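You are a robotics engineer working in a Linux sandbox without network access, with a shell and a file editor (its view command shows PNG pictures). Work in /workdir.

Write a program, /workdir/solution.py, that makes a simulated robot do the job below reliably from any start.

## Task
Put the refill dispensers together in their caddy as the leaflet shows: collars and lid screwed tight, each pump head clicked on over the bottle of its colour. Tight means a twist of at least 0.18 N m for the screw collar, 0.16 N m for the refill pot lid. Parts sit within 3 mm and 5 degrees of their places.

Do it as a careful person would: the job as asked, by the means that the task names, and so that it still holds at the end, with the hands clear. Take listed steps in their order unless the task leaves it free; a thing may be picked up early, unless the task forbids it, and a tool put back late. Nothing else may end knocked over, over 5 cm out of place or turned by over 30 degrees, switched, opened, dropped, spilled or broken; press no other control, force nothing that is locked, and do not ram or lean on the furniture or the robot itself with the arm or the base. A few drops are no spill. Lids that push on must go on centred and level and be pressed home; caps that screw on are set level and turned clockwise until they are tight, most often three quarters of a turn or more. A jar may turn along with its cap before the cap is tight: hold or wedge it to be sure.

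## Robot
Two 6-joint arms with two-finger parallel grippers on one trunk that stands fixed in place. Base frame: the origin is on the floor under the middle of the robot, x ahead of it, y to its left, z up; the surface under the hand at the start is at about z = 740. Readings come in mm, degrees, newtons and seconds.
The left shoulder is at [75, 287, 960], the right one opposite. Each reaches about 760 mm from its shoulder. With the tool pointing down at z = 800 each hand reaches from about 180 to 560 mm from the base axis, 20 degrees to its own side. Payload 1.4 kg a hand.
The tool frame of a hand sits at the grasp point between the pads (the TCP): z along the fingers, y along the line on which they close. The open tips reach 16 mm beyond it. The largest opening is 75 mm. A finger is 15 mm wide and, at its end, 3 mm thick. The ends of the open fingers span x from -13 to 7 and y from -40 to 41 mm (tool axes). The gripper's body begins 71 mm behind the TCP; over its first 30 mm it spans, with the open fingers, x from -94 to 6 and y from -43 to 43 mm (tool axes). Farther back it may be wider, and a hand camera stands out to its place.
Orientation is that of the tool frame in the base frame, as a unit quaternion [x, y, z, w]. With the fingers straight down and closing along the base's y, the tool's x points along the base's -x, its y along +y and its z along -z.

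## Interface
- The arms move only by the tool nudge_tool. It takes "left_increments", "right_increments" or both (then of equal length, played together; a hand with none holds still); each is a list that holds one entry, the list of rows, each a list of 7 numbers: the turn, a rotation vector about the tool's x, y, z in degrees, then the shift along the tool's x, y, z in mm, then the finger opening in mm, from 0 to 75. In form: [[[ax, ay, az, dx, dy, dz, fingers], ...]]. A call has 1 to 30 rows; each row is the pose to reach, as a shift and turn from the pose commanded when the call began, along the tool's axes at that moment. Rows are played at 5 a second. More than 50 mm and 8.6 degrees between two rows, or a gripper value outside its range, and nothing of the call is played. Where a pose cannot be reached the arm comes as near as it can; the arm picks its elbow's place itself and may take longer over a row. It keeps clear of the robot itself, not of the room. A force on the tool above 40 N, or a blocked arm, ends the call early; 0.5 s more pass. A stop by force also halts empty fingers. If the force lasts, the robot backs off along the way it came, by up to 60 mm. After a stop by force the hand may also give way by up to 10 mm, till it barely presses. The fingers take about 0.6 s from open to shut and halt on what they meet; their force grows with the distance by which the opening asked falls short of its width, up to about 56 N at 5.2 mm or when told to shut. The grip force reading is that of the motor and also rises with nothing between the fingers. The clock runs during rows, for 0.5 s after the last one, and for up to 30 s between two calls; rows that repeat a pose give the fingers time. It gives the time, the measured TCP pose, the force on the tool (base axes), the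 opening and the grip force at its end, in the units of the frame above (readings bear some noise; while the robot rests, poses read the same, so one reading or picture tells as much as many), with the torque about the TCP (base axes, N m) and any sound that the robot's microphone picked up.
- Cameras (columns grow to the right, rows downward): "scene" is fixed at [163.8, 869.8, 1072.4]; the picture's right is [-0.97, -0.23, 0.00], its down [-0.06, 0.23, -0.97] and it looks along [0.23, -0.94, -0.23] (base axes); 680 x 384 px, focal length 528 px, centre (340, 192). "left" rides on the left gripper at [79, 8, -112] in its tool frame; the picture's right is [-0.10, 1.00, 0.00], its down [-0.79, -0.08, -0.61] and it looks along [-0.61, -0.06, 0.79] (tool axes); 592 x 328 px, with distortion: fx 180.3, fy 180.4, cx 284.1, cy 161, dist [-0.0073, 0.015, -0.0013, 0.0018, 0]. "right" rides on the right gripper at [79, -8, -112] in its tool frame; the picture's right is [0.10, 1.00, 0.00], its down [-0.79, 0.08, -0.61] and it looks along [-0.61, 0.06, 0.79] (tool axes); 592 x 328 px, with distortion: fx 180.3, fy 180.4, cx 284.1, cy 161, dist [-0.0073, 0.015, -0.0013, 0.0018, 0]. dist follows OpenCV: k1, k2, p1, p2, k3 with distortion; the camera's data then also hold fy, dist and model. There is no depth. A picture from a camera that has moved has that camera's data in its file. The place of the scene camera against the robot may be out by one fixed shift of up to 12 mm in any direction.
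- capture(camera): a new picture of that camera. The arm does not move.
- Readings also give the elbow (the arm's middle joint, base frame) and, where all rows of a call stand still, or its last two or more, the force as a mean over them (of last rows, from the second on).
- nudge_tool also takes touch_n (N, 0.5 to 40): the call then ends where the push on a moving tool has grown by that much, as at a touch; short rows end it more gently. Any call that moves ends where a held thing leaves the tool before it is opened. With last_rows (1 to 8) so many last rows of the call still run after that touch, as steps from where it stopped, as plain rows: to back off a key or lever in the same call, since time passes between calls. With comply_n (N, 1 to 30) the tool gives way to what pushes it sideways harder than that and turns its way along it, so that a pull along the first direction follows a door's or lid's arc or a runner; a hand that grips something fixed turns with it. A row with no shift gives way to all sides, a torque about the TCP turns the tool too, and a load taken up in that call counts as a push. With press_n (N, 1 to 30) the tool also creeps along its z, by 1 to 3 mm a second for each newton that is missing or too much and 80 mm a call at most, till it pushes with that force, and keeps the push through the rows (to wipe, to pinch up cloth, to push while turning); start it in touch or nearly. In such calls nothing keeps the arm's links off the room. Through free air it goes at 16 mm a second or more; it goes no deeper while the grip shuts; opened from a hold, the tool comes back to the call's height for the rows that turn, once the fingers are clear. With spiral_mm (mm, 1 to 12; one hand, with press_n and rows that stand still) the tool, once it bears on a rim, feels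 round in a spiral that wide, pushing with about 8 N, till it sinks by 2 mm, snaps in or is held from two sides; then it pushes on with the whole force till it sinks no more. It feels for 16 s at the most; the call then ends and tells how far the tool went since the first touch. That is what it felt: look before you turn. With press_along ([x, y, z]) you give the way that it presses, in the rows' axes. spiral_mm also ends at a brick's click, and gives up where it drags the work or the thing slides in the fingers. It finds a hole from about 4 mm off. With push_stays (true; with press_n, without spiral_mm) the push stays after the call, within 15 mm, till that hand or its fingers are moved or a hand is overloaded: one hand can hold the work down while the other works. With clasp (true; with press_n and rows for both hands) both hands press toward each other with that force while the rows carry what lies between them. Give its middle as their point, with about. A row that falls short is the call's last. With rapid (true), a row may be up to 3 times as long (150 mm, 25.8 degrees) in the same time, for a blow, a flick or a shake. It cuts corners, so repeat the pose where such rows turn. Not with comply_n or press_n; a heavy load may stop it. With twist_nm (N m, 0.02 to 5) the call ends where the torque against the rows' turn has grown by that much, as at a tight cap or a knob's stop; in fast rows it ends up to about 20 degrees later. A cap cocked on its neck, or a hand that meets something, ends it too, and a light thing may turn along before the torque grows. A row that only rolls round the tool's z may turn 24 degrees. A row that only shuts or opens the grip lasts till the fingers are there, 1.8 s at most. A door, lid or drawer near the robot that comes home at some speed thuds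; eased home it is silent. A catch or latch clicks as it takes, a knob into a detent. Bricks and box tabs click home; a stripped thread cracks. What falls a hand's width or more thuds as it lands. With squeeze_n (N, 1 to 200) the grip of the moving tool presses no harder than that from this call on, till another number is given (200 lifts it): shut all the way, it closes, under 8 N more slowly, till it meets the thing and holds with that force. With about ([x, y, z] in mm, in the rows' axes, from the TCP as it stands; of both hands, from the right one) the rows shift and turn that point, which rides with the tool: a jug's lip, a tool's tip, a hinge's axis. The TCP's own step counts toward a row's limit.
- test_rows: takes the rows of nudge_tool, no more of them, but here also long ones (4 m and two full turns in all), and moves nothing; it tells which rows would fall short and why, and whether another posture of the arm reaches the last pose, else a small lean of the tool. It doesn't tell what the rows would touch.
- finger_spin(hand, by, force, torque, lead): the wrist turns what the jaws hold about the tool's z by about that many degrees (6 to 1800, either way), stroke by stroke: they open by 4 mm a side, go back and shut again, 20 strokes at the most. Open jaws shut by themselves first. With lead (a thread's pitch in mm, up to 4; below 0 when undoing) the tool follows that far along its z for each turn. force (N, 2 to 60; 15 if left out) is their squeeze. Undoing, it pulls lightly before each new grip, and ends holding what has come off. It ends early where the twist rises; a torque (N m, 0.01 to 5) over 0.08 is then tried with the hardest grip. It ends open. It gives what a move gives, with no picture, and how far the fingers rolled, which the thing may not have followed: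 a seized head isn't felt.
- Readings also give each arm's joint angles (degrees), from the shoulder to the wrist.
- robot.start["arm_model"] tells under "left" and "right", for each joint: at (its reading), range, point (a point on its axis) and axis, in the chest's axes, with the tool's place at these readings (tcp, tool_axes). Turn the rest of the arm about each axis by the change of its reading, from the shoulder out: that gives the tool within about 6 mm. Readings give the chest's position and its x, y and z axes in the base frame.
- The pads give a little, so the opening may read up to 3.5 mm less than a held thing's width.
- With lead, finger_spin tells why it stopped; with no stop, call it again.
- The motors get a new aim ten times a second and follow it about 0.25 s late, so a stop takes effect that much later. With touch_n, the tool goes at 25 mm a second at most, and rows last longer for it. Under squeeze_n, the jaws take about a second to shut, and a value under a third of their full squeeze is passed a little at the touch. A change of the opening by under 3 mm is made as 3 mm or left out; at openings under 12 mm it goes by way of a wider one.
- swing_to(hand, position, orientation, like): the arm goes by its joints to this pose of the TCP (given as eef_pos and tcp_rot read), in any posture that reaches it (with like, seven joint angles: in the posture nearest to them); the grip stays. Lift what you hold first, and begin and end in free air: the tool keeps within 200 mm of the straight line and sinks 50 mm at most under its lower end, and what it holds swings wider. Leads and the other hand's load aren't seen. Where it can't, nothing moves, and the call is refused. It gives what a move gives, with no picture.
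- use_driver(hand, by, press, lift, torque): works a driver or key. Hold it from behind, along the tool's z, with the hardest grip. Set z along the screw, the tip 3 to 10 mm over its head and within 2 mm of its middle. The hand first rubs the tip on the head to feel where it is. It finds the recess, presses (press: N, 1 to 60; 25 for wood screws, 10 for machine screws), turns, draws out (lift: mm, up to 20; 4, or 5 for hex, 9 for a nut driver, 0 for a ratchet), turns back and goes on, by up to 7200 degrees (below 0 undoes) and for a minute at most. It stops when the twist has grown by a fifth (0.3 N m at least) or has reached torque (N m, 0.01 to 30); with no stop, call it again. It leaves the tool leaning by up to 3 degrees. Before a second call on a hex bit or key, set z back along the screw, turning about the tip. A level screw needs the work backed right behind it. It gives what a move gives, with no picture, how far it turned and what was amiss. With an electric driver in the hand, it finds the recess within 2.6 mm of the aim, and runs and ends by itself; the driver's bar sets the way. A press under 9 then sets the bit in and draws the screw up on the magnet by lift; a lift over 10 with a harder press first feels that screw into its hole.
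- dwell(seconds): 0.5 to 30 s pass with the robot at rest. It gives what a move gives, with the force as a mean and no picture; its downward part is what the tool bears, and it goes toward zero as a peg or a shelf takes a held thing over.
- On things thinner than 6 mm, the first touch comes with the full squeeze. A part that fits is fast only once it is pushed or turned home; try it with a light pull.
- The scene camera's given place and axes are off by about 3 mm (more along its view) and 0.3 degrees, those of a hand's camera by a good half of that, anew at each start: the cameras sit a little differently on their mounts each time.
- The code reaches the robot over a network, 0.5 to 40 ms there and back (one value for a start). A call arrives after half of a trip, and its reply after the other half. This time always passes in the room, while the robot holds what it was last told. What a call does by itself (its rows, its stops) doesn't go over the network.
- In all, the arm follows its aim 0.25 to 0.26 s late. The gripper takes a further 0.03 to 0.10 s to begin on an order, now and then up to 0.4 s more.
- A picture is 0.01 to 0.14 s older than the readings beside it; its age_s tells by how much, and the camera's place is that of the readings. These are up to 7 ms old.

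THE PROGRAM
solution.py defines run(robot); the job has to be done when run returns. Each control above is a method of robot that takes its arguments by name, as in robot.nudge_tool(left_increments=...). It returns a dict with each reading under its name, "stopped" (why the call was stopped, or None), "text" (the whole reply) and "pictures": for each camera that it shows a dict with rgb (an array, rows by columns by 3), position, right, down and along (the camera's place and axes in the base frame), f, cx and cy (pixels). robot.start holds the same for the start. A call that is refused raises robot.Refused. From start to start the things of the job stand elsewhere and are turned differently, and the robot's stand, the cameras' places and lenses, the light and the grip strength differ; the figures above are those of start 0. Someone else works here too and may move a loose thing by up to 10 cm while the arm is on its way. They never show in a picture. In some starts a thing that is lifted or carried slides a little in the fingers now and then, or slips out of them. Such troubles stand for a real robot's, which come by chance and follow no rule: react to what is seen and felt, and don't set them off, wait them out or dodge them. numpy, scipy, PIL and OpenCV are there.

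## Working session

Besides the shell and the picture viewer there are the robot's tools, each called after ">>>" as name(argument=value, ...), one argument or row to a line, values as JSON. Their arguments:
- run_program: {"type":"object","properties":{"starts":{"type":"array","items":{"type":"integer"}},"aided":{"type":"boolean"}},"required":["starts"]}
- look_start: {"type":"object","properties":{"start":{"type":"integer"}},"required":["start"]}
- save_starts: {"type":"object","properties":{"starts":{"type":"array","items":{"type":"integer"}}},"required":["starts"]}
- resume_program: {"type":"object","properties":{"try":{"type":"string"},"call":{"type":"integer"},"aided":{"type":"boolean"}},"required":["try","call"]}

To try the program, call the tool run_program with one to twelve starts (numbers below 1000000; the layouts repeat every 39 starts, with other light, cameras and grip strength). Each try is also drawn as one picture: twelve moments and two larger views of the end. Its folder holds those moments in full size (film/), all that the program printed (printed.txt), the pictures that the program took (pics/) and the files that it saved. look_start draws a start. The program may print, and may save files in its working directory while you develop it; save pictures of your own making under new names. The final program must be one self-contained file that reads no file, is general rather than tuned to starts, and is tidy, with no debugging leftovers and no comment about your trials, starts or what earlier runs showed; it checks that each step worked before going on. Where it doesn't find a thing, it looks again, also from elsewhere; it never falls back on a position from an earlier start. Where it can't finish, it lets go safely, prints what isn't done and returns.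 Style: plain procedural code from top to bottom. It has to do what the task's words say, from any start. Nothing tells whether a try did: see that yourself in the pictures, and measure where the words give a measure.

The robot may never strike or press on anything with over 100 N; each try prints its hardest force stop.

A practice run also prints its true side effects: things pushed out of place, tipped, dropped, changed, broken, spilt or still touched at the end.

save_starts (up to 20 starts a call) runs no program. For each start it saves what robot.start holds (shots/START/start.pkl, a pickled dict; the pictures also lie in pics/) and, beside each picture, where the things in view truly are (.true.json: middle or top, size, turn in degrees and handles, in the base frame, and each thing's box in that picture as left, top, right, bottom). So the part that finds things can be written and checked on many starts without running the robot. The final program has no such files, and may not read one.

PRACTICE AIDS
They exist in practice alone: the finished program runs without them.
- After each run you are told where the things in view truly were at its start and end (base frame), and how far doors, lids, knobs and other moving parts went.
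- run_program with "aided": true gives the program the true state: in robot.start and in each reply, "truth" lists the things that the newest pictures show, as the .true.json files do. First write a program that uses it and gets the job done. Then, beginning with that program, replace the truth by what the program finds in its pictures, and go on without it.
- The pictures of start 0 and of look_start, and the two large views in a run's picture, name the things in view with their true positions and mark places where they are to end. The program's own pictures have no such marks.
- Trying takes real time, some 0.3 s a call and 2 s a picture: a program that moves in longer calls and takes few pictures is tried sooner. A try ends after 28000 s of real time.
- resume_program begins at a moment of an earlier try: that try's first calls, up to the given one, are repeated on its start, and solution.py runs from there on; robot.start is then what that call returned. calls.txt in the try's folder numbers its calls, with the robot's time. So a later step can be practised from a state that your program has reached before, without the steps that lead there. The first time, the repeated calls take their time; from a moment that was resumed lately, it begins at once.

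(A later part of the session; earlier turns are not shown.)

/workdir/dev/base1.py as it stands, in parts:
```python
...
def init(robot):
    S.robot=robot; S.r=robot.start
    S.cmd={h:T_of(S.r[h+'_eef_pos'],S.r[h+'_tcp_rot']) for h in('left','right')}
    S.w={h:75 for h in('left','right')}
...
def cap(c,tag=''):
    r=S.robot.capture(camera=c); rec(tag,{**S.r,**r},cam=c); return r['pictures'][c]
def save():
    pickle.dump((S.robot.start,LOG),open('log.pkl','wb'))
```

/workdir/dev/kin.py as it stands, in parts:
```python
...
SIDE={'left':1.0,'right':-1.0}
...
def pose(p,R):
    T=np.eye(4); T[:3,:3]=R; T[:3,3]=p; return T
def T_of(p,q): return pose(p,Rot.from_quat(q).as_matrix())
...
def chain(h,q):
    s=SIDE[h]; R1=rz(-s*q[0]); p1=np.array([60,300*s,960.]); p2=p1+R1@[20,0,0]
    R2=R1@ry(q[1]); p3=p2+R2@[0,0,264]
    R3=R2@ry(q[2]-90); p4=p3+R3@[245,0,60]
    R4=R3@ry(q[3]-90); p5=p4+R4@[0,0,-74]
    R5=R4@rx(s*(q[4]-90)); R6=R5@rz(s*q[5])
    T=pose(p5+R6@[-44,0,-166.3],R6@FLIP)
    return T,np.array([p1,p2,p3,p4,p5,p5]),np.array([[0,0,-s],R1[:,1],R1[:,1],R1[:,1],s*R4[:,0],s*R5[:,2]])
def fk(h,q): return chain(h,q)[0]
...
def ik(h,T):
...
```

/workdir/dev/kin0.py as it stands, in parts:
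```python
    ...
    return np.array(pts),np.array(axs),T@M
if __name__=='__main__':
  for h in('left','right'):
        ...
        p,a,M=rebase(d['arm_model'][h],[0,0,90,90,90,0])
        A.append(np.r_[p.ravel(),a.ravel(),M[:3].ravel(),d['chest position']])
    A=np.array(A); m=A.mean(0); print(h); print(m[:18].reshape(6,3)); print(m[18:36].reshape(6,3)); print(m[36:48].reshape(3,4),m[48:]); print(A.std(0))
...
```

```bash
cd /workdir; python3 -c "import matplotlib; print(matplotlib.__version__)"; pip list 2>/dev/null | head -30; which gcc g++ cc; cat > tmp/t.py <<'E'
exec(open('dev/kin.py').read())
for s in (5,7):
  st,L=pickle.load(open(f'runs/005_start{s}/log.pkl','rb'))
  for h in SIDE:
    prev=None; D=[];E=[]
    for l in L:
        if l.get('hand')==h:
            qc=ik(h,l['cmd'][h]); q=np.delete(l[h+'_joint angles'],2)
            if prev is not None:
                if s==5 and h=='left' and len(D)<22: print(l['tag'],qc-prev,q-qc,np.array(l[h+'_eef_pos'])-l['cmd'][h][:3,3],l[h+'_wrist_force'])
                D.append(qc-prev);E.append(q-qc)
            prev=qc
    D=np.array(D);E=np.array(E)
    for j in range(6):
        print(s,h,j,'+',np.round([E[D[:,j]>4,j].mean(),E[D[:,j]>4,j].std()],2),'-',np.round([E[D[:,j]<-4,j].mean(),E[D[:,j]<-4,j].std()],2))
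E
python3 tmp/t.py
```

```text
big [ 35.86   7.19 -19.36   0.22 -13.21 -72.67] [-0.02 -0.32  0.57 -0.44  0.42  0.31] [-0.29  1.32 -0.36] [-3.1, 2.0, -1.2]
big [-18.57  -9.11  19.56   9.6   12.42  30.62] [ 0.35  0.18 -0.19 -0.14 -0.4  -0.01] [ 1.16 -2.77 -0.62] [2.0, 0.5, -0.1]
big [ 44.2   -0.79 -10.5   -0.97  14.22  23.52] [ 0.05 -0.03  0.41 -0.47 -0.12 -0.13] [-0.06 -0.43 -1.74] [-5.7, 6.2, -3.1]
big [-35.06  26.16 -32.25  11.64  -1.31 -36.13] [ 0.01 -0.39  0.36 -0.51 -0.31  0.51] [ 0.64 -1.62  0.88] [5.0, -1.6, 0.4]
big [ 20.91 -56.54  68.92 -28.47 -12.09  -3.09] [-0.3  -0.26  0.24  0.06  0.18 -0.2 ] [-0.41  2.26 -0.43] [1.2, 0.1, 1.5]
small [ 0.68 -0.6   1.74 -1.14  0.21  0.65] [-0.08 -0.05  0.1   0.19 -0.03 -0.06] [-0.56  1.2  -0.5 ] [1.7, 0.2, 0.8]
small [-0.42  0.64  1.85 -2.48 -0.13 -0.4 ] [ 0.14 -0.69  0.16  0.48  0.1   0.25] [-2.45  1.1   1.2 ] [-0.2, -0.2, 0.5]
small [-1.55  1.41  0.5  -1.9  -0.47 -1.47] [ 0.29 -0.5  -0.04  0.47  0.37  0.42] [-1.38  0.43  2.15] [0.0, -0.6, 1.1]
big [ 23.43  36.41 -53.47  33.07  25.79 117.48] [-0.14 -0.31  0.33 -0.39 -0.21 -0.26] [0.01 0.08 0.38] [-2.1, 3.3, -0.6]
big [ -1.32  -0.26   5.56 -17.32  -5.18 -21.25] [-0.02 -0.05  0.07  0.22  0.27  0.09] [-0.29  1.16  0.33] [0.7, -1.0, 0.5]
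big [-48.46 -17.88  19.36  14.47 -23.17 -15.75] [-0.16 -0.57  0.51 -0.15  0.04  0.15] [-1.55  0.97  0.09] [-2.2, -0.2, -0.8]
big [ 18.35  19.41 -19.78 -21.03  -0.87 -92.09] [-0.22 -0.48  0.29  0.08  0.4   0.03] [-0.44  3.31  1.95] [-1.0, 0.7, 0.2]
big [-32.15   0.03  -2.53  13.33 -16.02  -7.61] [ 0.23 -0.02 -0.19 -0.25  0.43  0.44] [1.6  0.29 0.76] [0.5, 0.0, 0.6]
big [ 25.22 -36.52  46.01 -15.64  27.6   81.39] [-0.39  0.31 -0.09 -0.41 -0.27 -0.15] [ 2.3   0.14 -0.04] [0.7, 0.5, -0.7]
small [-0.15  0.87 -1.42  0.53 -0.04 -0.14] [-0.05  0.14  0.13 -0.24 -0.13  0.09] [ 0.24 -0.84 -1.04] [-3.4, 2.2, -1.4]
small [ 0.45  0.48  0.48 -0.91  0.11  0.44] [-0.19 -0.05 -0.35  0.37 -0.25 -0.15] [-0.1   0.12  1.81] [-0.8, 1.4, -1.3]
small [ 2.29  0.34 -0.73  0.7   0.57  2.24] [-0.18 -0.08  0.18 -0.13 -0.21 -0.09] [-0.6   0.63 -0.74] [-1.2, 0.3, -1.7]
big [ 18.27  45.06 -53.11   6.05  -4.08 -17.74] [-0.05 -0.94  1.39 -0.78  0.07  0.35] [-1.34  1.53  0.98] [-2.0, 1.8, -0.9]
big [-39.49 -17.35  16.67  11.4  -10.52 -45.4 ] [ 0.15  0.02  0.52 -0.58  0.29  0.15] [-0.03 -0.07 -2.35] [-1.6, -0.3, -1.0]
big [48.62  4.45  4.69 -5.69  8.98 42.42] [ 0.03 -0.44  0.33 -0.28 -0.09 -0.07] [-0.44 -0.3   0.92] [-1.8, 2.4, -0.8]
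big [-41.37  14.25 -32.93  12.57  12.67  12.2 ] [-0.3  -1.18  1.76 -1.15 -0.46 -0.56] [-1.47  1.73  0.79] [-4.1, 1.3, -1.5]
big [  9.69  -0.43  18.27  -8.71 -23.94 -22.92] [-0.09 -0.55  0.39 -0.14  0.38  0.36] [-0.42  1.56  1.79] [-0.2, 0.6, 0.1]
5 left 0 + [-0.05  0.21] - [0.  0.2]
5 left 1 + [-0.57  0.31] - [-0.    0.29]
5 left 2 + [0.17 0.21] - [0.61 0.5 ]
5 left 3 + [-0.39  0.3 ] - [-0.03  0.2 ]
5 left 4 + [-0.21  0.12] - [0.22 0.14]
5 left 5 + [-0.19  0.22] - [0.18 0.23]
5 right 0 + [-0.19  0.14] - [0.13 0.17]
5 right 1 + [-0.4   0.23] - [0.18 0.25]
5 right 2 + [-0.09  0.21] - [0.38 0.38]
5 right 3 + [-0.38  0.24] - [0.09 0.3 ]
5 right 4 + [-0.27  0.19] - [0.25 0.12]
5 right 5 + [-0.26  0.19] - [0.06 0.15]
7 left 0 + [-0.21  0.27] - [0.13 0.27]
7 left 1 + [-0.27  0.26] - [0.12 0.41]
7 left 2 + [0.12 0.46] - [0.25 0.39]
7 left 3 + [-0.17  0.33] - [-0.11  0.38]
7 left 4 + [-0.24  0.18] - [0.28 0.24]
7 left 5 + [-0.25  0.26] - [0.25 0.27]
7 right 0 + [-0.15  0.2 ] - [0.1  0.31]
7 right 1 + [-0.31  0.22] - [0.36 0.22]
7 right 2 + [-0.21  0.3 ] - [0.16 0.41]
7 right 3 + [-0.2  0.3] - [0.17 0.36]
7 right 4 + [-0.2   0.16] - [0.25 0.17]
7 right 5 + [-0.19  0.24] - [0.15 0.25]Traceback (most recent call last):
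  File "<string>", line 1, in <module>
    import matplotlib; print(matplotlib.__version__)
    ^^^^^^^^^^^^^^^^^
ModuleNotFoundError: No module named 'matplotlib'
which: no gcc in (/usr/local/sbin:/usr/local/bin:/usr/sbin:/usr/bin:/sbin:/bin)
which: no g++ in (/usr/local/sbin:/usr/local/bin:/usr/sbin:/usr/bin:/sbin:/bin)
which: no cc in (/usr/local/sbin:/usr/local/bin:/usr/sbin:/usr/bin:/sbin:/bin)
```

```bash
cd /workdir; cat > dev/ba.py <<'E'
exec(open('/workdir/dev/kin.py').read())
import cv2
from scipy.optimize import least_squares
from scipy.sparse import lil_matrix, coo_matrix
import scipy.sparse as sp, scipy.sparse.linalg as spl
def camT(p):
    R=np.array([p['right'],p['down'],p['along']]).T; U,_,V=np.linalg.svd(R); return pose(p['position'],U@V)
def K_of(p): return np.array([[p['f'],0,p['cx']],[0,p.get('fy',p['f']),p['cy']],[0,0,1.]])
def load(run):
    st,L=pickle.load(open(f'/workdir/runs/{run}/log.pkl','rb'))
    V=[]; prevq={}
    for l in L:
        if 'hand' in l:
            h=l['hand']; q=np.delete(l[h+'_joint angles'],2); dq=q-prevq.get(h,q); prevq[h]=q
        if l.get('cam') in SIDE:
            h=l['cam']; p=l['pictures'][h]
            V.append(dict(h=h,p=p,T=camT(p),q=np.delete(l[h+'_joint angles'],2),dq=dq,tool=T_of(l[h+'_eef_pos'],l[h+'_tcp_rot']),cmd=l['cmd'][h]))
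    return st,V
def gmask(V,h):
    A=np.array([v['p']['rgb'].astype(np.float32).mean(2) for v in V if v['h']==h])
    m=(np.percentile(A,85,axis=0)<95)&(A.std(0)<22)
    m=cv2.morphologyEx(m.astype(np.uint8),cv2.MORPH_OPEN,np.ones((3,3)))
    n,lab,stt,_=cv2.connectedComponentsWithStats(m); k=1+np.argmax(stt[1:,4])
    return cv2.dilate((lab==k).astype(np.uint8),np.ones((11,11)))
if __name__=='__main__':
  for run in sys.argv[1:]:
    st,V=load(run)
    M={h:gmask(V,h) for h in SIDE}
    cv2.imwrite('/workdir/tmp/mask.png',np.hstack([M[h]*255 for h in SIDE]))
    sift=cv2.SIFT_create(contrastThreshold=0.02,enable_precise_upscale=True)
    for v in V:
        g=cv2.cvtColor(v['p']['rgb'],cv2.COLOR_RGB2GRAY)
        kp,d=sift.detectAndCompute(g,1-M[v['h']]); d=np.sqrt(d/d.sum(1,keepdims=True))
        uv=np.array([k.pt for k in kp]); v['uv']=uv; v['d']=d
        v['n']=cv2.undistortPoints(uv[:,None]+0.5,K_of(v['p']),v['p']['dist'])[:,0]
    print(np.mean([len(v['uv']) for v in V]))
    off=np.cumsum([0]+[len(v['uv']) for v in V]); par=np.arange(off[-1])
    def find(a):
        while par[a]!=a: par[a]=par[par[a]]; a=par[a]
        return a
    pairs=[]
    for i in range(len(V)):
        for j in range(i):
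            a,b=V[i],V[j]; Sm=a['d']@b['d'].T; k=Sm.argmax(1); top=np.sort(Sm,1)[:,-2:]; dd=np.sqrt(np.maximum(2-2*top,0))
            ok=(dd[:,1]<0.72*dd[:,0])&(Sm.argmax(0)[k]==np.arange(len(k)))
            if ok.sum()<12: continue
            ia=np.nonzero(ok)[0]; ib=k[ia]
            E,inl=cv2.findEssentialMat(a['n'][ia],b['n'][ib],np.eye(3),cv2.RANSAC,0.999,0.7/180)
            if inl is None or inl.sum()<10: continue
            inl=inl[:,0]>0
            pairs+= [(off[i]+x,off[j]+y) for x,y in zip(ia[inl],ib[inl])]
    for x,y in pairs: par[find(x)]=find(y)
    tr={}
    for i,v in enumerate(V):
        for k in range(len(v['uv'])): tr.setdefault(find(off[i]+k),[]).append((i,k))
    X=[];obs=[]
    for t in tr.values():
        cs=[a for a,_ in t]; t=[(a,k) for a,k in t if cs.count(a)==1]
        if len(t)<4: continue
        A=np.zeros((3,3));B=np.zeros(3); rs=[]
        for a,k in t:
            r=V[a]['T'][:3,:3]@np.r_[V[a]['n'][k],1]; r/=np.linalg.norm(r); P=np.eye(3)-np.outer(r,r); A+=P;B+=P@V[a]['T'][:3,3]; rs.append(r)
        if np.linalg.eigvalsh(A)[0]<0.03: continue
        x=np.linalg.solve(A,B)
        if not(600<x[2]<1100 and 100<x[0]<1000): continue
        obs+=[(a,len(X),*V[a]['n'][k]) for a,k in t]; X.append(x)
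    X=np.array(X); obs=np.array(obs); ci=obs[:,0].astype(int); pi=obs[:,1].astype(int); N=obs[:,2:]
    R=np.array([v['T'][:3,:3] for v in V]); C=np.array([v['T'][:3,3] for v in V]); R0=R.copy(); C0=C.copy(); nc=len(V)
    for it,sc in enumerate([20,20,10,10,5,3,2,1,1,1,.7,.7,.5,.5,.5,.5,.5,.5]):
        d=X[pi]-C[ci]; Pc=np.einsum('nji,nj->ni',R[ci],d); z=np.maximum(Pc[:,2:],20); r=(Pc[:,:2]/z-N)*180
        Jp=np.zeros((len(r),2,3)); Jp[:,0,0]=Jp[:,1,1]=180/z[:,0]; Jp[:,:,2]=-180*Pc[:,:2]/z**2
        JX=np.einsum('nab,ncb->nac',Jp,R[ci]); Jw=np.cross(JX,d[:,None,:])
        w=1/np.sqrt(1+(r**2).sum(1)/sc**2)/0.4
        if it>10: w*=(r**2).sum(1)<4
        Jall=np.concatenate([-JX,Jw,JX],2)*w[:,None,None]
        cols=np.concatenate([ci[:,None]*6+np.arange(6),nc*6+pi[:,None]*3+np.arange(3)],1)
        Jm=coo_matrix((Jall.ravel(),(np.repeat(np.arange(2*len(r)),9),np.repeat(cols,2,0).ravel())),shape=(2*len(r),nc*6+3*len(X))).tocsr()
        pw=np.r_[np.tile([1/6,1/6,1/6,1/.06,1/.06,1/.06],nc),np.full(3*len(X),1e-2)]
        pr=np.r_[np.c_[C-C0,Rot.from_matrix(R@R0.transpose(0,2,1)).as_rotvec()].ravel(),np.zeros(3*len(X))]
        dx=spl.spsolve((Jm.T@Jm+sp.diags(pw**2)).tocsc(),-(Jm.T@(r*w[:,None]).ravel()+pw**2*pr))
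        dc=dx[:nc*6].reshape(-1,6); C+=dc[:,:3]; R=Rot.from_rotvec(dc[:,3:]).as_matrix()@R; X+=dx[nc*6:].reshape(-1,3)
    e=np.linalg.norm(r,axis=1); good=e<1
    print(run,len(X),len(e),np.median(e),good.mean())
    for i,v in enumerate(V):
        v['Tb']=pose(C[i],R[i]); v['nobs']=(good&(ci==i)).sum()
        if i%4==0: print(v['h'],v['nobs'],C[i]-C0[i],Rot.from_matrix(R0[i].T@R[i]).as_rotvec(degrees=True),v['q'])
    pickle.dump((st,V,X,ci,pi,N,good),open(f'/workdir/tmp/ba_{run}.pkl','wb'))
E
time python3 dev/ba.py 005_start5 005_start7 005_start3 | head -64
```

```text
642.4351851851852
005_start5 1597 17697 0.4793113199253474 0.6411256145109341
left 53 [-5.16 -1.36  2.58] [-0.05 -3.01  2.47] [-15.1  16.8  99.6  60.5  89.5  28.8]
left 68 [-0.01 -1.87  5.  ] [-0.57 -2.28  3.16] [ 11.5  40.1  57.4  80.3 101.4 -25.3]
left 198 [4.13 0.32 1.94] [-0.11 -2.1   3.52] [ 31.4 -15.1 130.   47.3  89.6 -29.7]
left 152 [ 0.59 -0.53  4.61] [-0.04 -2.15  3.24] [ 22.9  22.6  82.   56.1  86.2 -41.7]
left 91 [-4.44  4.24 -0.86] [-0.68 -2.56  2.7 ] [ 16.3 -12.1 123.9  53.7  97.2  32.2]
left 150 [-0.47  6.32 -0.  ] [-0.52 -1.75  3.73] [46.2 20.  92.1 65.5 92.3 13.8]
left 160 [-4.11 -0.67  2.6 ] [-0.21 -2.73  2.73] [ -4.9   5.5 111.3  50.5  85.1  16.9]
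left 90 [ 0.19  4.31 -1.97] [-0.39 -2.01  3.46] [ 29.8 -16.  114.4  61.9  86.9  -5.2]
left 105 [-2.3   1.09  0.97] [-0.79 -2.54  3.21] [-2.3 27.8 78.  82.4 82.5  1.2]
left 106 [-6.82  4.47  0.67] [-0.68 -2.78  2.22] [ 32.8   0.7 111.6  68.4 118.9  79.6]
left 104 [ 7.6  -4.79  1.33] [-0.45 -2.54  3.36] [-12.   14.5  99.1  73.   65.8 -83. ]
left 31 [ 1.9  -1.01  0.72] [-0.87 -2.2   3.25] [ -8.7   3.8 104.7  77.2  90.5 -38.2]
left 77 [-10.53   1.25   1.54] [-0.95 -2.81  2.54] [ 24.2  24.3  80.2  80.4 100.5  70.8]
left 34 [2.33 1.26 0.01] [-1.29 -2.05  3.05] [ -6.5   7.1 118.1  59.9  96.8 -32.7]
right 21 [ 3.89 -0.15  1.37] [ 2.57  2.28 -1.8 ] [ 21.5  40.1  69.9  80.4  87.3 -27.9]
right 133 [ 8.37 -5.42 -2.11] [ 3.86  0.99 -4.7 ] [45.1 17.2 81.6 59.3 98.  11.3]
right 39 [-0.64  6.45 -2.78] [ 1.24  3.13 -1.5 ] [ -9.8   9.3  91.1  81.8  85.6 -37.6]
right 237 [ 0.73 -8.78 -1.61] [ 1.76 -0.32 -4.38] [25.7 32.9 67.6 74.2 92.8 44.1]
right 68 [3.89 0.46 1.09] [ 3.04  2.43 -2.4 ] [ 16.9  13.5 104.4  50.3  88.  -18.6]
right 58 [-0.93 10.02  0.6 ] [ 1.12  2.99 -0.92] [-14.1  19.4  81.8  71.5  71.1 -49.2]
right 81 [ 0.34  9.51 -1.71] [ 1.77  2.4  -0.89] [  5.6  -4.7 110.5  65.2  63.7 -51.1]
right 101 [ 1.37 -5.35  1.13] [ 2.43  0.08 -3.96] [21.7 34.4 75.3 65.1 87.  27.1]
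right 239 [-2.54 -6.85 -3.45] [ 1.25 -0.21 -4.42] [19.6 14.8 83.3 77.1 94.9 52.8]
right 106 [ 4.59 -7.24  1.9 ] [ 2.97  1.05 -4.65] [ 23.9   4.7 113.7  39.2 101.9  20.4]
right 65 [ 4.23  0.86 -0.26] [ 2.76  2.16 -1.81] [ 23.2  16.8  99.4  62.9  83.9 -25.5]
right 178 [-1.24 -7.63 -1.77] [ 1.46 -0.11 -4.61] [ 15.6  12.4 107.9  45.7  93.3  51.9]
right 85 [ 7.   -2.09 -1.84] [ 3.95  0.85 -2.94] [38.7 13.7 96.5 45.7 75.6 -6.3]
750.675925925926
005_start7 1777 21119 0.5062649544791897 0.6415549978692173
left 14 [10.74  4.76  1.61] [-1.8   1.64 -3.62] [-15.4  17.1  99.6  60.7  89.5  28.4]
left 54 [-0.68 -3.46 -8.12] [-2.53  2.72 -3.16] [ 11.3  40.   56.7  81.2 101.4 -26. ]
left 110 [-6.68 -0.89  3.09] [-2.73  2.41 -3.23] [ 31.  -14.8 129.7  47.4  89.3 -30.2]
left 96 [-4.37 -0.33 -1.79] [-2.36  2.99 -2.84] [ 23.   22.6  81.8  56.3  86.1 -41.5]
left 181 [ 3.59 -2.5   3.79] [-1.81  0.78 -4.86] [ 16.3 -12.5 124.1  53.8  97.   32.1]
left 107 [-8.42 -5.38 -0.57] [-2.32  0.74 -4.6 ] [46.1 20.5 92.2 65.1 92.3 13.6]
left 245 [ 5.44 -0.42  3.08] [-2.17  1.48 -3.26] [ -4.9   5.6 111.3  50.6  85.2  17.1]
left 130 [-2.75 -3.08  4.47] [-2.62  1.64 -3.94] [ 30.1 -15.6 113.8  61.6  86.9  -5.1]
left 173 [ 4.46 -0.96 -4.35] [-2.62  2.15 -2.81] [-2.3 27.8 78.2 82.5 82.5  1.4]
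left 107 [ 5.36 -6.25  5.48] [ 0.86  0.76 -6.18] [ 32.4   0.4 112.1  68.  118.7  79.1]
left 3 [1.48 0.25 0.05] [0.04 3.54 0.46] [-11.8  14.6  99.5  72.4  66.  -82.5]
left 74 [1.54 2.87 1.53] [-1.96  3.49 -2.02] [ -8.4   3.9 104.2  77.4  90.5 -37.8]
left 99 [ 5.7  -5.32 -1.6 ] [-0.39  0.12 -5.54] [ 24.3  24.3  79.7  80.9 100.5  71. ]
left 55 [-1.38  2.36 -0.56] [-2.29  3.68 -2.59] [ -6.3   7.  118.3  59.7  96.8 -32.5]
right 52 [-2.93 -1.54 -6.06] [-1.22 -1.2   1.1 ] [ 21.2  39.8  70.5  80.1  87.  -28.3]
right 162 [ 0.17  5.68 -0.39] [-0.62 -1.05  2.02] [45.1 17.5 81.  59.8 98.1 11.4]
right 56 [ 0.38 -2.1   0.03] [-0.08 -1.37  0.78] [ -9.    9.2  90.9  82.1  85.6 -36.7]
right 223 [ 4.24  3.08 -2.18] [-0.12 -0.69  1.93] [26.  33.8 66.  75.4 93.2 44.4]
right 82 [-3.63  1.6  -1.82] [-0.57 -1.21  1.21] [ 17.3  13.4 104.2  50.5  88.3 -18.2]
right 68 [-1.46 -2.81 -0.88] [ 0.32 -1.46  0.52] [-14.   19.8  81.5  71.3  71.1 -49. ]
right 153 [-2.81 -1.88  1.55] [-0.11 -1.61  0.6 ] [  5.6  -4.9 111.   64.8  63.5 -51.1]
right 142 [ 0.82  2.71 -3.29] [-0.44 -0.8   1.59] [21.5 34.4 75.5 65.1 87.1 27.1]
right 258 [ 4.74  2.45 -0.76] [-0.24 -0.74  1.94] [19.8 14.9 83.5 77.1 94.9 52.9]
right 102 [-0.02  3.14  2.32] [-0.08 -1.19  1.74] [ 23.6   4.9 113.1  39.8 101.6  20.2]
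right 128 [-3.76  0.68 -2.58] [-0.88 -1.28  1.3 ] [ 23.2  16.8  99.4  62.7  84.1 -25.4]
right 215 [1.85 1.52 1.07] [-0.34 -0.93  1.77] [ 15.8  12.3 108.2  45.7  93.5  52.2]
right 155 [-1.05  3.61  0.55] [-0.76 -1.39  1.43] [39.1 13.4 96.6 45.7 75.7 -6.4]
579.5370370370371
005_start3 1608 17983 0.4433076206263253 0.6620141244508703
left 39 [-2.71  3.3  -4.01] [-2.35  0.79  0.74] [-15.2  16.7 100.2  60.3  89.5  28.7]
left 45 [ 1.34 -2.23  0.28] [-0.46  1.98  1.67] [ 11.9  39.5  58.2  80.3 101.7 -25.2]
left 161 [-4.52 -5.    2.84] [-0.29  2.36  2.28] [ 31.4 -14.7 130.1  46.8  89.5 -29.8]
left 151 [-2.   -4.03  4.8 ] [0.76 2.3  1.96] [ 23.   22.6  82.   56.1  86.1 -41.3]
real	4m5.553s
user	6m25.074s
sys	0m6.027s
```

```bash
cd /workdir; cat > tmp/t.py <<'E'
exec(open('/workdir/dev/ba.py').read().split("if __name__")[0])
def d6(x): return pose(x[:3],Rot.from_rotvec(x[3:6],degrees=True).as_matrix())
for run in ('005_start5','005_start7','005_start3'):
    st,V,X,ci,pi,N,good=pickle.load(open(f'tmp/ba_{run}.pkl','rb'))
    V=[v for v in V if v['nobs']>70]
    HC={}
    for h in SIDE:
        A=np.array([np.linalg.inv(v['tool'])@v['T'] for v in V if v['h']==h]); HC[h]=pose(A[:,:3,3].mean(0),Rot.from_matrix(A[:,:3,:3]).mean().as_matrix())
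    if run=='005_start5': print(np.round(HC['left'],4).tolist(),np.round(HC['right'],4).tolist())
    for v in V:
        v['qq']=ik(v['h'],v['tool']); 
        if v['q'][2]<60: v['qq']=v['q']
    for mode in ('offs','offs+mount','offs+mount+back','offs+mount+sag','offs+mount+scale'):
        def res(x):
            G=d6(x[:6]); out=[]
            for v in V:
                p=x[7:37] if v['h']=='left' else x[37:67]
                q=v['qq']+p[:6]
                if 'back' in mode: q=q+p[12:18]*np.tanh(v['dq']/0.5)
                if 'sag' in mode:
                    T,P,A=chain(v['h'],v['qq']); c=T[:3,3]-T[:3,2]*130
                    q=q+p[18:24]*np.einsum('ij,ij->i',np.cross(c-P,[0,0,-1]),A)/300
                if 'scale' in mode: q=q+p[24:30]*(v['qq']-[10,20,90,65,90,0])/50
                T=fk(v['h'],q)@(d6(p[6:12]) if 'mount' in mode else np.eye(4))@HC[v['h']]
                B=v['Tb'].copy(); B[:3,3]=(B[:3,3]-[350,0,1000])*(1+x[6]/100)+[350,0,1000]; B=G@B
                out.append(np.r_[B[:3,3]-T[:3,3],5*Rot.from_matrix(B[:3,:3]@T[:3,:3].T).as_rotvec(degrees=True)])
            return np.r_[np.ravel(out),x*0.1]
        o=least_squares(res,np.zeros(67),loss='soft_l1',max_nfev=8); r=o.fun[:-67].reshape(-1,6)
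        print(run,mode,len(V),np.median(abs(r),0)*1.48/[1,1,1,5,5,5],o.x[:7])
        for p in (o.x[7:37],o.x[37:]): print('    ',p[abs(p)>1e-6])
E
time python3 tmp/t.py
```

```text
[[-0.0976, -0.7867, -0.6096, 79.6807], [0.9952, -0.0771, -0.0598, 6.9226], [0.0001, -0.6125, 0.7905, -112.0532], [0.0, 0.0, 0.0, 1.0]] [[0.0974, -0.7867, -0.6095, 78.4592], [0.9952, 0.0774, 0.0591, -8.3339], [0.0006, -0.6124, 0.7905, -112.5304], [0.0, 0.0, 0.0, 1.0]]
005_start5 offs 74 [1.2  2.21 1.29 0.61 0.23 0.21] [-0.18  0.14 -0.23  0.09 -0.1  -0.59  0.66]
     [ 1.78 -0.92  0.35  0.03  0.51 -2.81]
     [-0.4   0.59  0.35  1.9   1.06 -3.19]
005_start5 offs+mount 74 [1.6  2.43 1.36 0.74 0.25 0.2 ] [-0.1   0.08 -0.09  0.05 -0.02 -0.22  0.46]
     [ 1.17 -0.65  0.17  0.18  0.37 -1.48  0.09  0.19 -0.01  0.08 -0.23  1.33]
     [-0.24  0.61  0.55  1.16  0.88 -1.68 -0.37 -0.13  0.01  0.45  0.61 -1.57]
005_start5 offs+mount+back 74 [1.53 1.79 1.36 0.77 0.24 0.22] [-0.1   0.08 -0.09  0.04  0.   -0.23  0.44]
     [ 1.18 -0.63  0.18  0.16  0.36 -1.51  0.07  0.18  0.    0.08 -0.22  1.38 -0.19 -0.06 -0.09  0.03 -0.02  0.11]
     [-0.21  0.62  0.54  1.15  0.87 -1.7  -0.38 -0.13  0.01  0.51  0.65 -1.6  -0.34 -0.19 -0.06 -0.02  0.13 -0.08]
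005_start5 offs+mount+sag 74 [1.45 2.23 1.5  0.7  0.25 0.21] [-0.11  0.08 -0.13  0.04 -0.03 -0.21  0.47]
     [ 1.16 -0.44  0.15  0.13  0.39 -1.47  0.07  0.19  0.    0.12 -0.22  1.32 -0.32  0.18  0.07 -0.04 -0.  ]
     [-0.21  0.36  0.35  1.16  0.91 -1.67 -0.38 -0.13 -0.03  0.44  0.61 -1.57  0.21  0.31 -0.04  0.15 -0.  ]
005_start5 offs+mount+scale 74 [1.28 1.84 1.34 0.68 0.24 0.36] [-0.12  0.08 -0.08  0.09  0.   -0.19  0.65]
     [ 1.29 -0.7   0.21  0.19  0.36 -1.6   0.11  0.18 -0.    0.09 -0.2   1.46 -0.1  -0.07 -0.15 -0.13  0.26 -0.06]
     [-0.29  0.61  0.51  1.13  0.83 -1.75 -0.41 -0.14  0.03  0.43  0.65 -1.64 -0.45 -0.18 -0.01 -0.01  0.38 -0.21]
005_start7 offs 82 [1.48 1.26 1.53 0.56 0.24 0.23] [ 0.16  0.05  0.12  0.15  0.16 -0.06 -0.73]
     [-0.42  0.07 -0.91 -1.39 -1.12  3.47]
     [-0.75  0.5  -0.3  -0.77 -0.42  1.43]
005_start7 offs+mount 82 [0.86 0.93 1.58 0.4  0.24 0.12] [ 3.61 -0.93 -1.14  0.23 -0.04 -0.05 -1.59]
     [ 0.78  0.52 -1.01 -2.01 -0.57  2.2   0.3   0.38 -1.63  0.27  0.14 -2.5 ]
     [-0.88  0.26  0.32 -1.48 -0.32  0.87 -0.09  0.84 -0.54 -0.09  0.24  0.22]
005_start7 offs+mount+back 82 [0.81 0.61 1.44 0.38 0.21 0.11] [ 1.82 -0.52 -0.51  0.26  0.06 -0.04 -1.72]
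     [ 0.86  0.54 -1.19 -1.71 -0.67  2.23 -0.05  0.35 -0.88  0.2   0.06 -2.5  -0.14  0.06 -0.12 -0.13 -0.13 -0.03]
     [-0.84  0.38  0.07 -1.23 -0.43  0.81  0.13  0.65 -0.07 -0.07  0.18  0.31 -0.17  0.04 -0.03 -0.1  -0.1  -0.09]
005_start7 offs+mount+sag 82 [0.92 0.87 1.34 0.39 0.16 0.13] [ 1.59 -0.42 -0.26  0.25  0.05 -0.06 -1.63]
     [ 0.77 -0.31 -0.92 -1.6  -0.64  2.2   0.41  0.35 -0.69  0.21  0.21 -2.48  0.78 -0.36  1.47  0.24  0.17]
     [-0.84 -0.03  0.44 -1.24 -0.37  0.87  0.01  0.76 -0.17 -0.09  0.25  0.28  0.28 -0.32  0.58  0.06 -0.13]
005_start7 offs+mount+scale 82 [0.71 0.76 1.01 0.31 0.15 0.13] [ 2.68 -0.73 -0.96  0.22 -0.04 -0.02 -1.98]
     [ 0.97  0.43 -0.96 -1.46 -0.39  2.33 -1.08  0.19 -0.53  0.38 -0.38 -2.47 -0.43  0.01 -0.78 -1.63 -2.67  0.01]
     [-0.58  0.19  0.3  -1.24 -0.41  1.   -0.88  0.98  0.15 -0.03 -0.01  0.25 -0.4  -0.09 -0.44 -0.62 -0.97 -0.05]
005_start3 offs 77 [1.99 1.96 1.4  0.3  0.31 0.17] [-0.04  0.05 -0.08 -0.19  0.12 -0.99 -0.17]
     [ 1.23  0.01 -0.06 -1.87  2.4  -0.01]
     [-1.82  1.03 -0.75  1.35 -1.16  4.15]
005_start3 offs+mount 77 [2.2  1.35 1.21 0.31 0.28 0.51] [-0.08  0.15 -0.08 -0.25  0.09 -1.08 -0.74]
     [ 1.17  0.22 -0.3  -1.78  1.93 -0.1  -0.03  0.05  0.23 -0.16 -0.18  0.06]
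     [-1.12  0.81 -0.47  1.24 -0.79  2.43 -0.17  0.6  -0.43 -0.21  0.13  1.97]
005_start3 offs+mount+back 77 [1.94 1.93 1.66 0.44 0.24 0.86] [-0.04  0.06 -0.05 -0.12  0.08 -0.59 -0.56]
     [ 0.84 -0.05 -0.22 -1.3   1.67 -0.03  0.06  0.02  0.15 -0.42 -0.55  0.01 -0.11  0.09  0.01 -0.05 -0.2  -0.05]
     [-1.42  0.78 -0.38  0.89 -0.79  2.61 -0.1   0.36 -0.31 -0.09  0.39  2.34 -0.15  0.01  0.04 -0.13  0.14  0.09]
005_start3 offs+mount+sag 77 [1.89 1.77 1.32 0.37 0.26 0.6 ] [-0.05  0.07 -0.07 -0.14  0.12 -0.62 -0.53]
     [ 0.82 -0.06 -0.22 -1.38  1.69 -0.05  0.05  0.04  0.17 -0.38 -0.48  0.02  0.26 -0.2   0.11 -0.05  0.02]
     [-1.42  0.52 -0.39  0.99 -0.81  2.55 -0.12  0.38 -0.34 -0.16  0.32  2.26  0.44 -0.21  0.03  0.09 -0.03]
005_start3 offs+mount+scale 77 [1.67 1.39 1.2  0.3  0.24 0.28] [-0.09  0.16 -0.07 -0.26  0.06 -1.06 -0.62]
     [ 1.09  0.12 -0.2  -1.76  1.94 -0.11 -0.04  0.05  0.26 -0.16 -0.16  0.07  0.26  0.46  0.14 -0.29  0.04  0.03]
     [-1.26  0.77 -0.49  1.26 -0.81  2.55 -0.19  0.62 -0.44 -0.13  0.11  2.07  0.17  0.15 -0.02 -0.43  0.19 -0.05]
real	0m56.704s
user	1m5.410s
sys	0m0.187s
```

```bash
cd /workdir; cat > dev/view.py <<'E'
from PIL import Image, ImageDraw
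def sheet(items,out,cols=3,size=(600,600),gamma=0.75):
    M=Image.new('RGB',(size[0]*cols,size[1]*((len(items)+cols-1)//cols)))
    for i,it in enumerate(items):
        im=Image.open(it[0]).convert('RGB') if isinstance(it[0],str) else Image.fromarray(it[0])
        if len(it)>2 and it[2]: im=im.rotate(180)
        if it[1]: im=im.crop(it[1])
        k=min(size[0]/im.width,size[1]/im.height); im=im.resize((int(im.width*k),int(im.height*k)),Image.BICUBIC)
        im=im.point(lambda v:int(255*(v/255)**gamma))
        if len(it)>3: ImageDraw.Draw(im).text((4,4),str(it[3]),fill=(255,255,0))
        M.paste(im,(size[0]*(i%cols),size[1]*(i//cols)))
    M.save(out)
E
python3 -c "
import sys; sys.path.insert(0,'dev')
from view import *
sheet([('runs/004_start5/pics/013_left.png',(370,90,590,310),1),('shots/10/pics/000_scene.png',(370,180,570,380)),('shots/13/pics/000_scene.png',(160,220,380,384)),('shots/1/pics/000_scene.png',(270,0,450,170)),('shots/17/pics/000_scene.png',(320,0,500,180)),('runs/004_start5/pics/009_left.png',(230,80,380,200),1)],'tmp/a.png',gamma=0.65)
"
```

```text
(no output)
```

View /workdir/tmp/a.png

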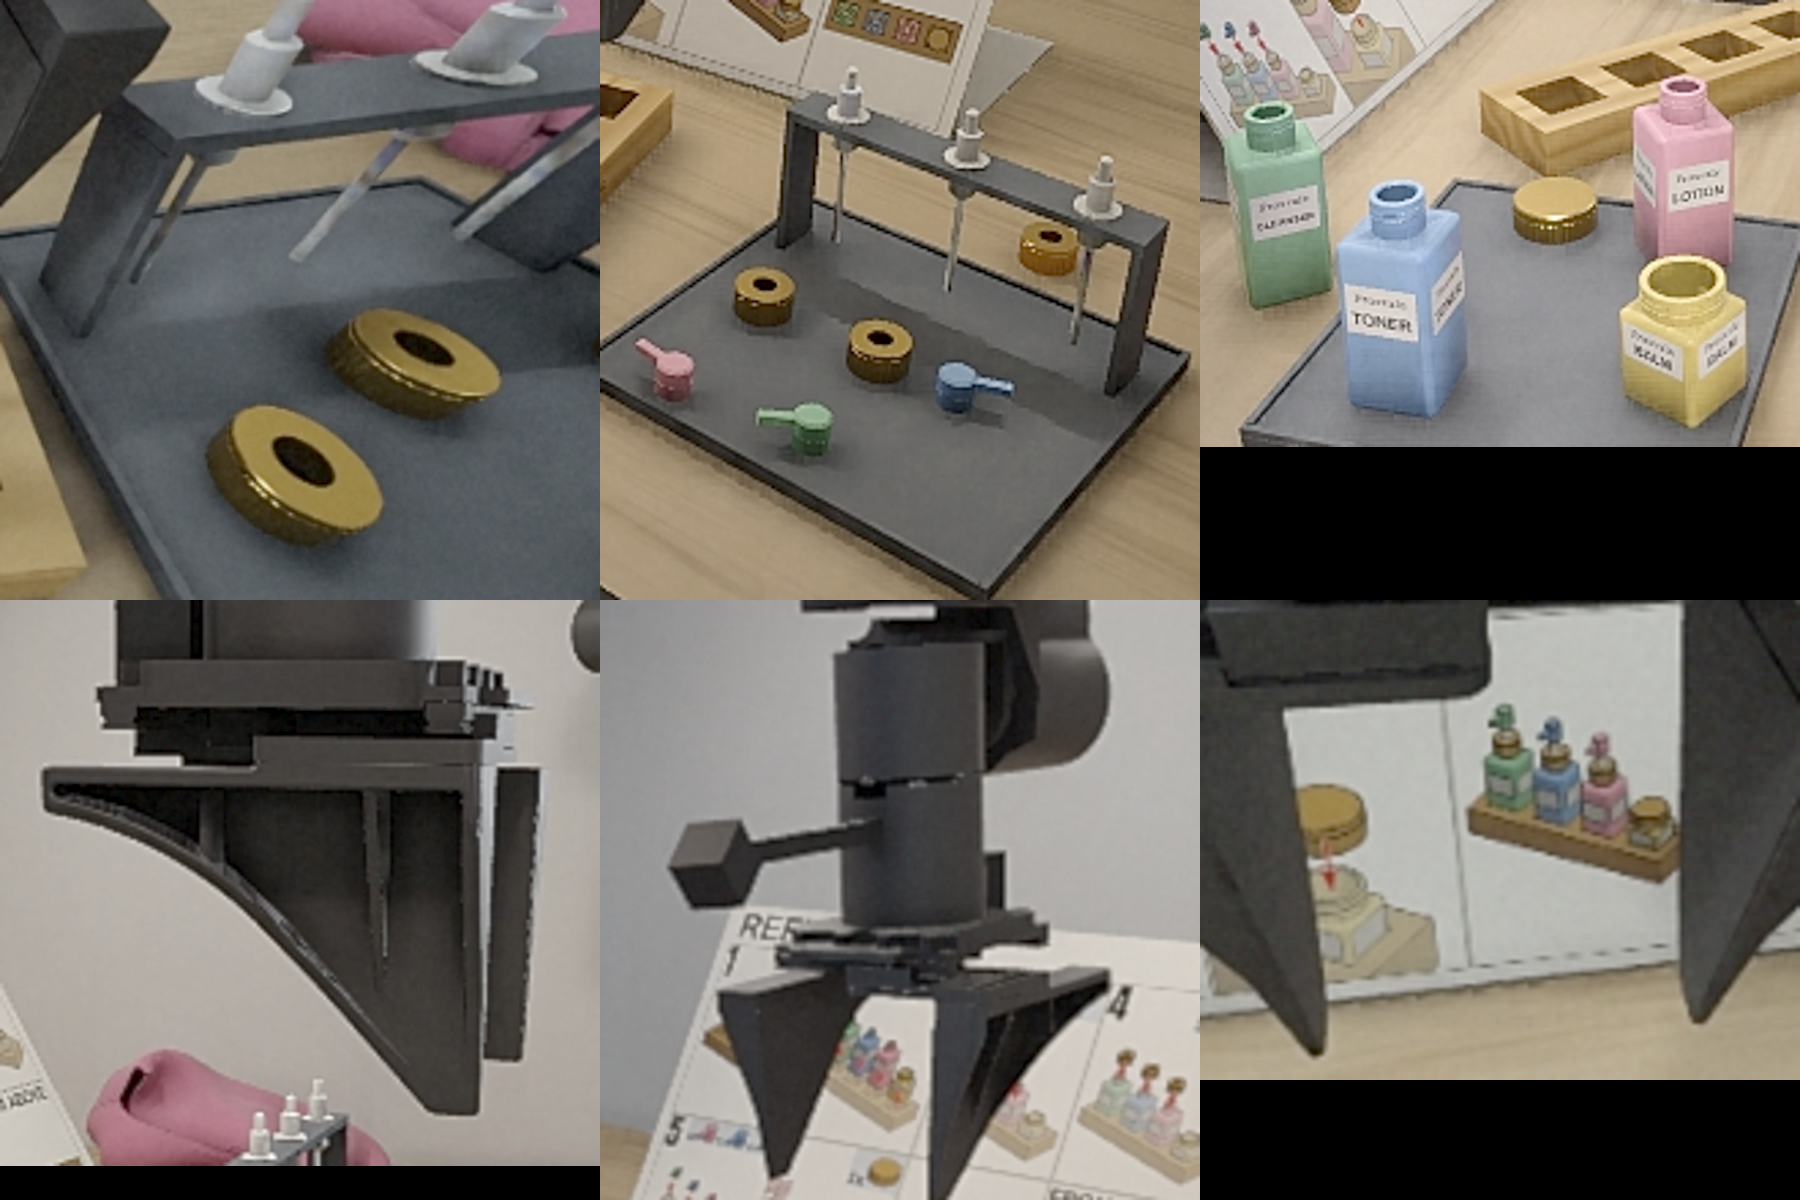

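```bash
cd /workdir; cat > tmp/t.py <<'E'
exec(open('/workdir/dev/ba.py').read().split("if __name__")[0])
sys.path.insert(0,'dev')
from view import *
for h in SIDE:
    A=[];ims=[]
    for s in range(39):
        d=pickle.load(open(f'shots/{s}/start.pkl','rb'))
        H=np.linalg.inv(T_of(d[h+'_eef_pos'],d[h+'_tcp_rot']))@camT(d['pictures'][h]); A.append(H); ims.append(d['pictures'][h]['rgb'])
    A=np.array(A); Rm=Rot.from_matrix(A[:,:3,:3]).mean()
    print(h,A[:,:3,3].mean(0),A[:,:3,3].std(0),(Rm.inv()*Rot.from_matrix(A[:,:3,:3])).as_rotvec(degrees=True).std(0)); print(np.round(Rm.as_matrix(),4).tolist())
    Image.fromarray(np.median(ims,0).astype(np.uint8)).save(f'tmp/med_{h}.png')
    if h=='left': it=[(ims[s],(220,110,360,200),0,s) for s in range(0,12)]
sheet([('tmp/med_left.png',(130,110,460,328)),('tmp/med_right.png',(110,110,440,328)),('shots/1/pics/000_scene.png',(300,190,440,290)),('shots/13/pics/000_scene.png',(250,200,420,300)),('shots/12/pics/000_scene.png',(280,200,440,300)),('shots/15/pics/000_scene.png',(280,190,440,290))]+it[:6],'tmp/a.png',size=(600,400),gamma=0.6)
E
python3 tmp/t.py
```

```text
left [  79.04    7.59 -112.  ] [0.8  0.81 0.19] [0.05 0.08 0.06]
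[[-0.0975, -0.7869, -0.6094], [0.9952, -0.0769, -0.0599], [0.0003, -0.6123, 0.7906]]
right [  78.84   -7.73 -112.59] [0.63 0.62 0.18] [0.06 0.07 0.07]
[[0.0974, -0.787, -0.6091], [0.9952, 0.0771, 0.0596], [0.0, -0.6121, 0.7908]]
```

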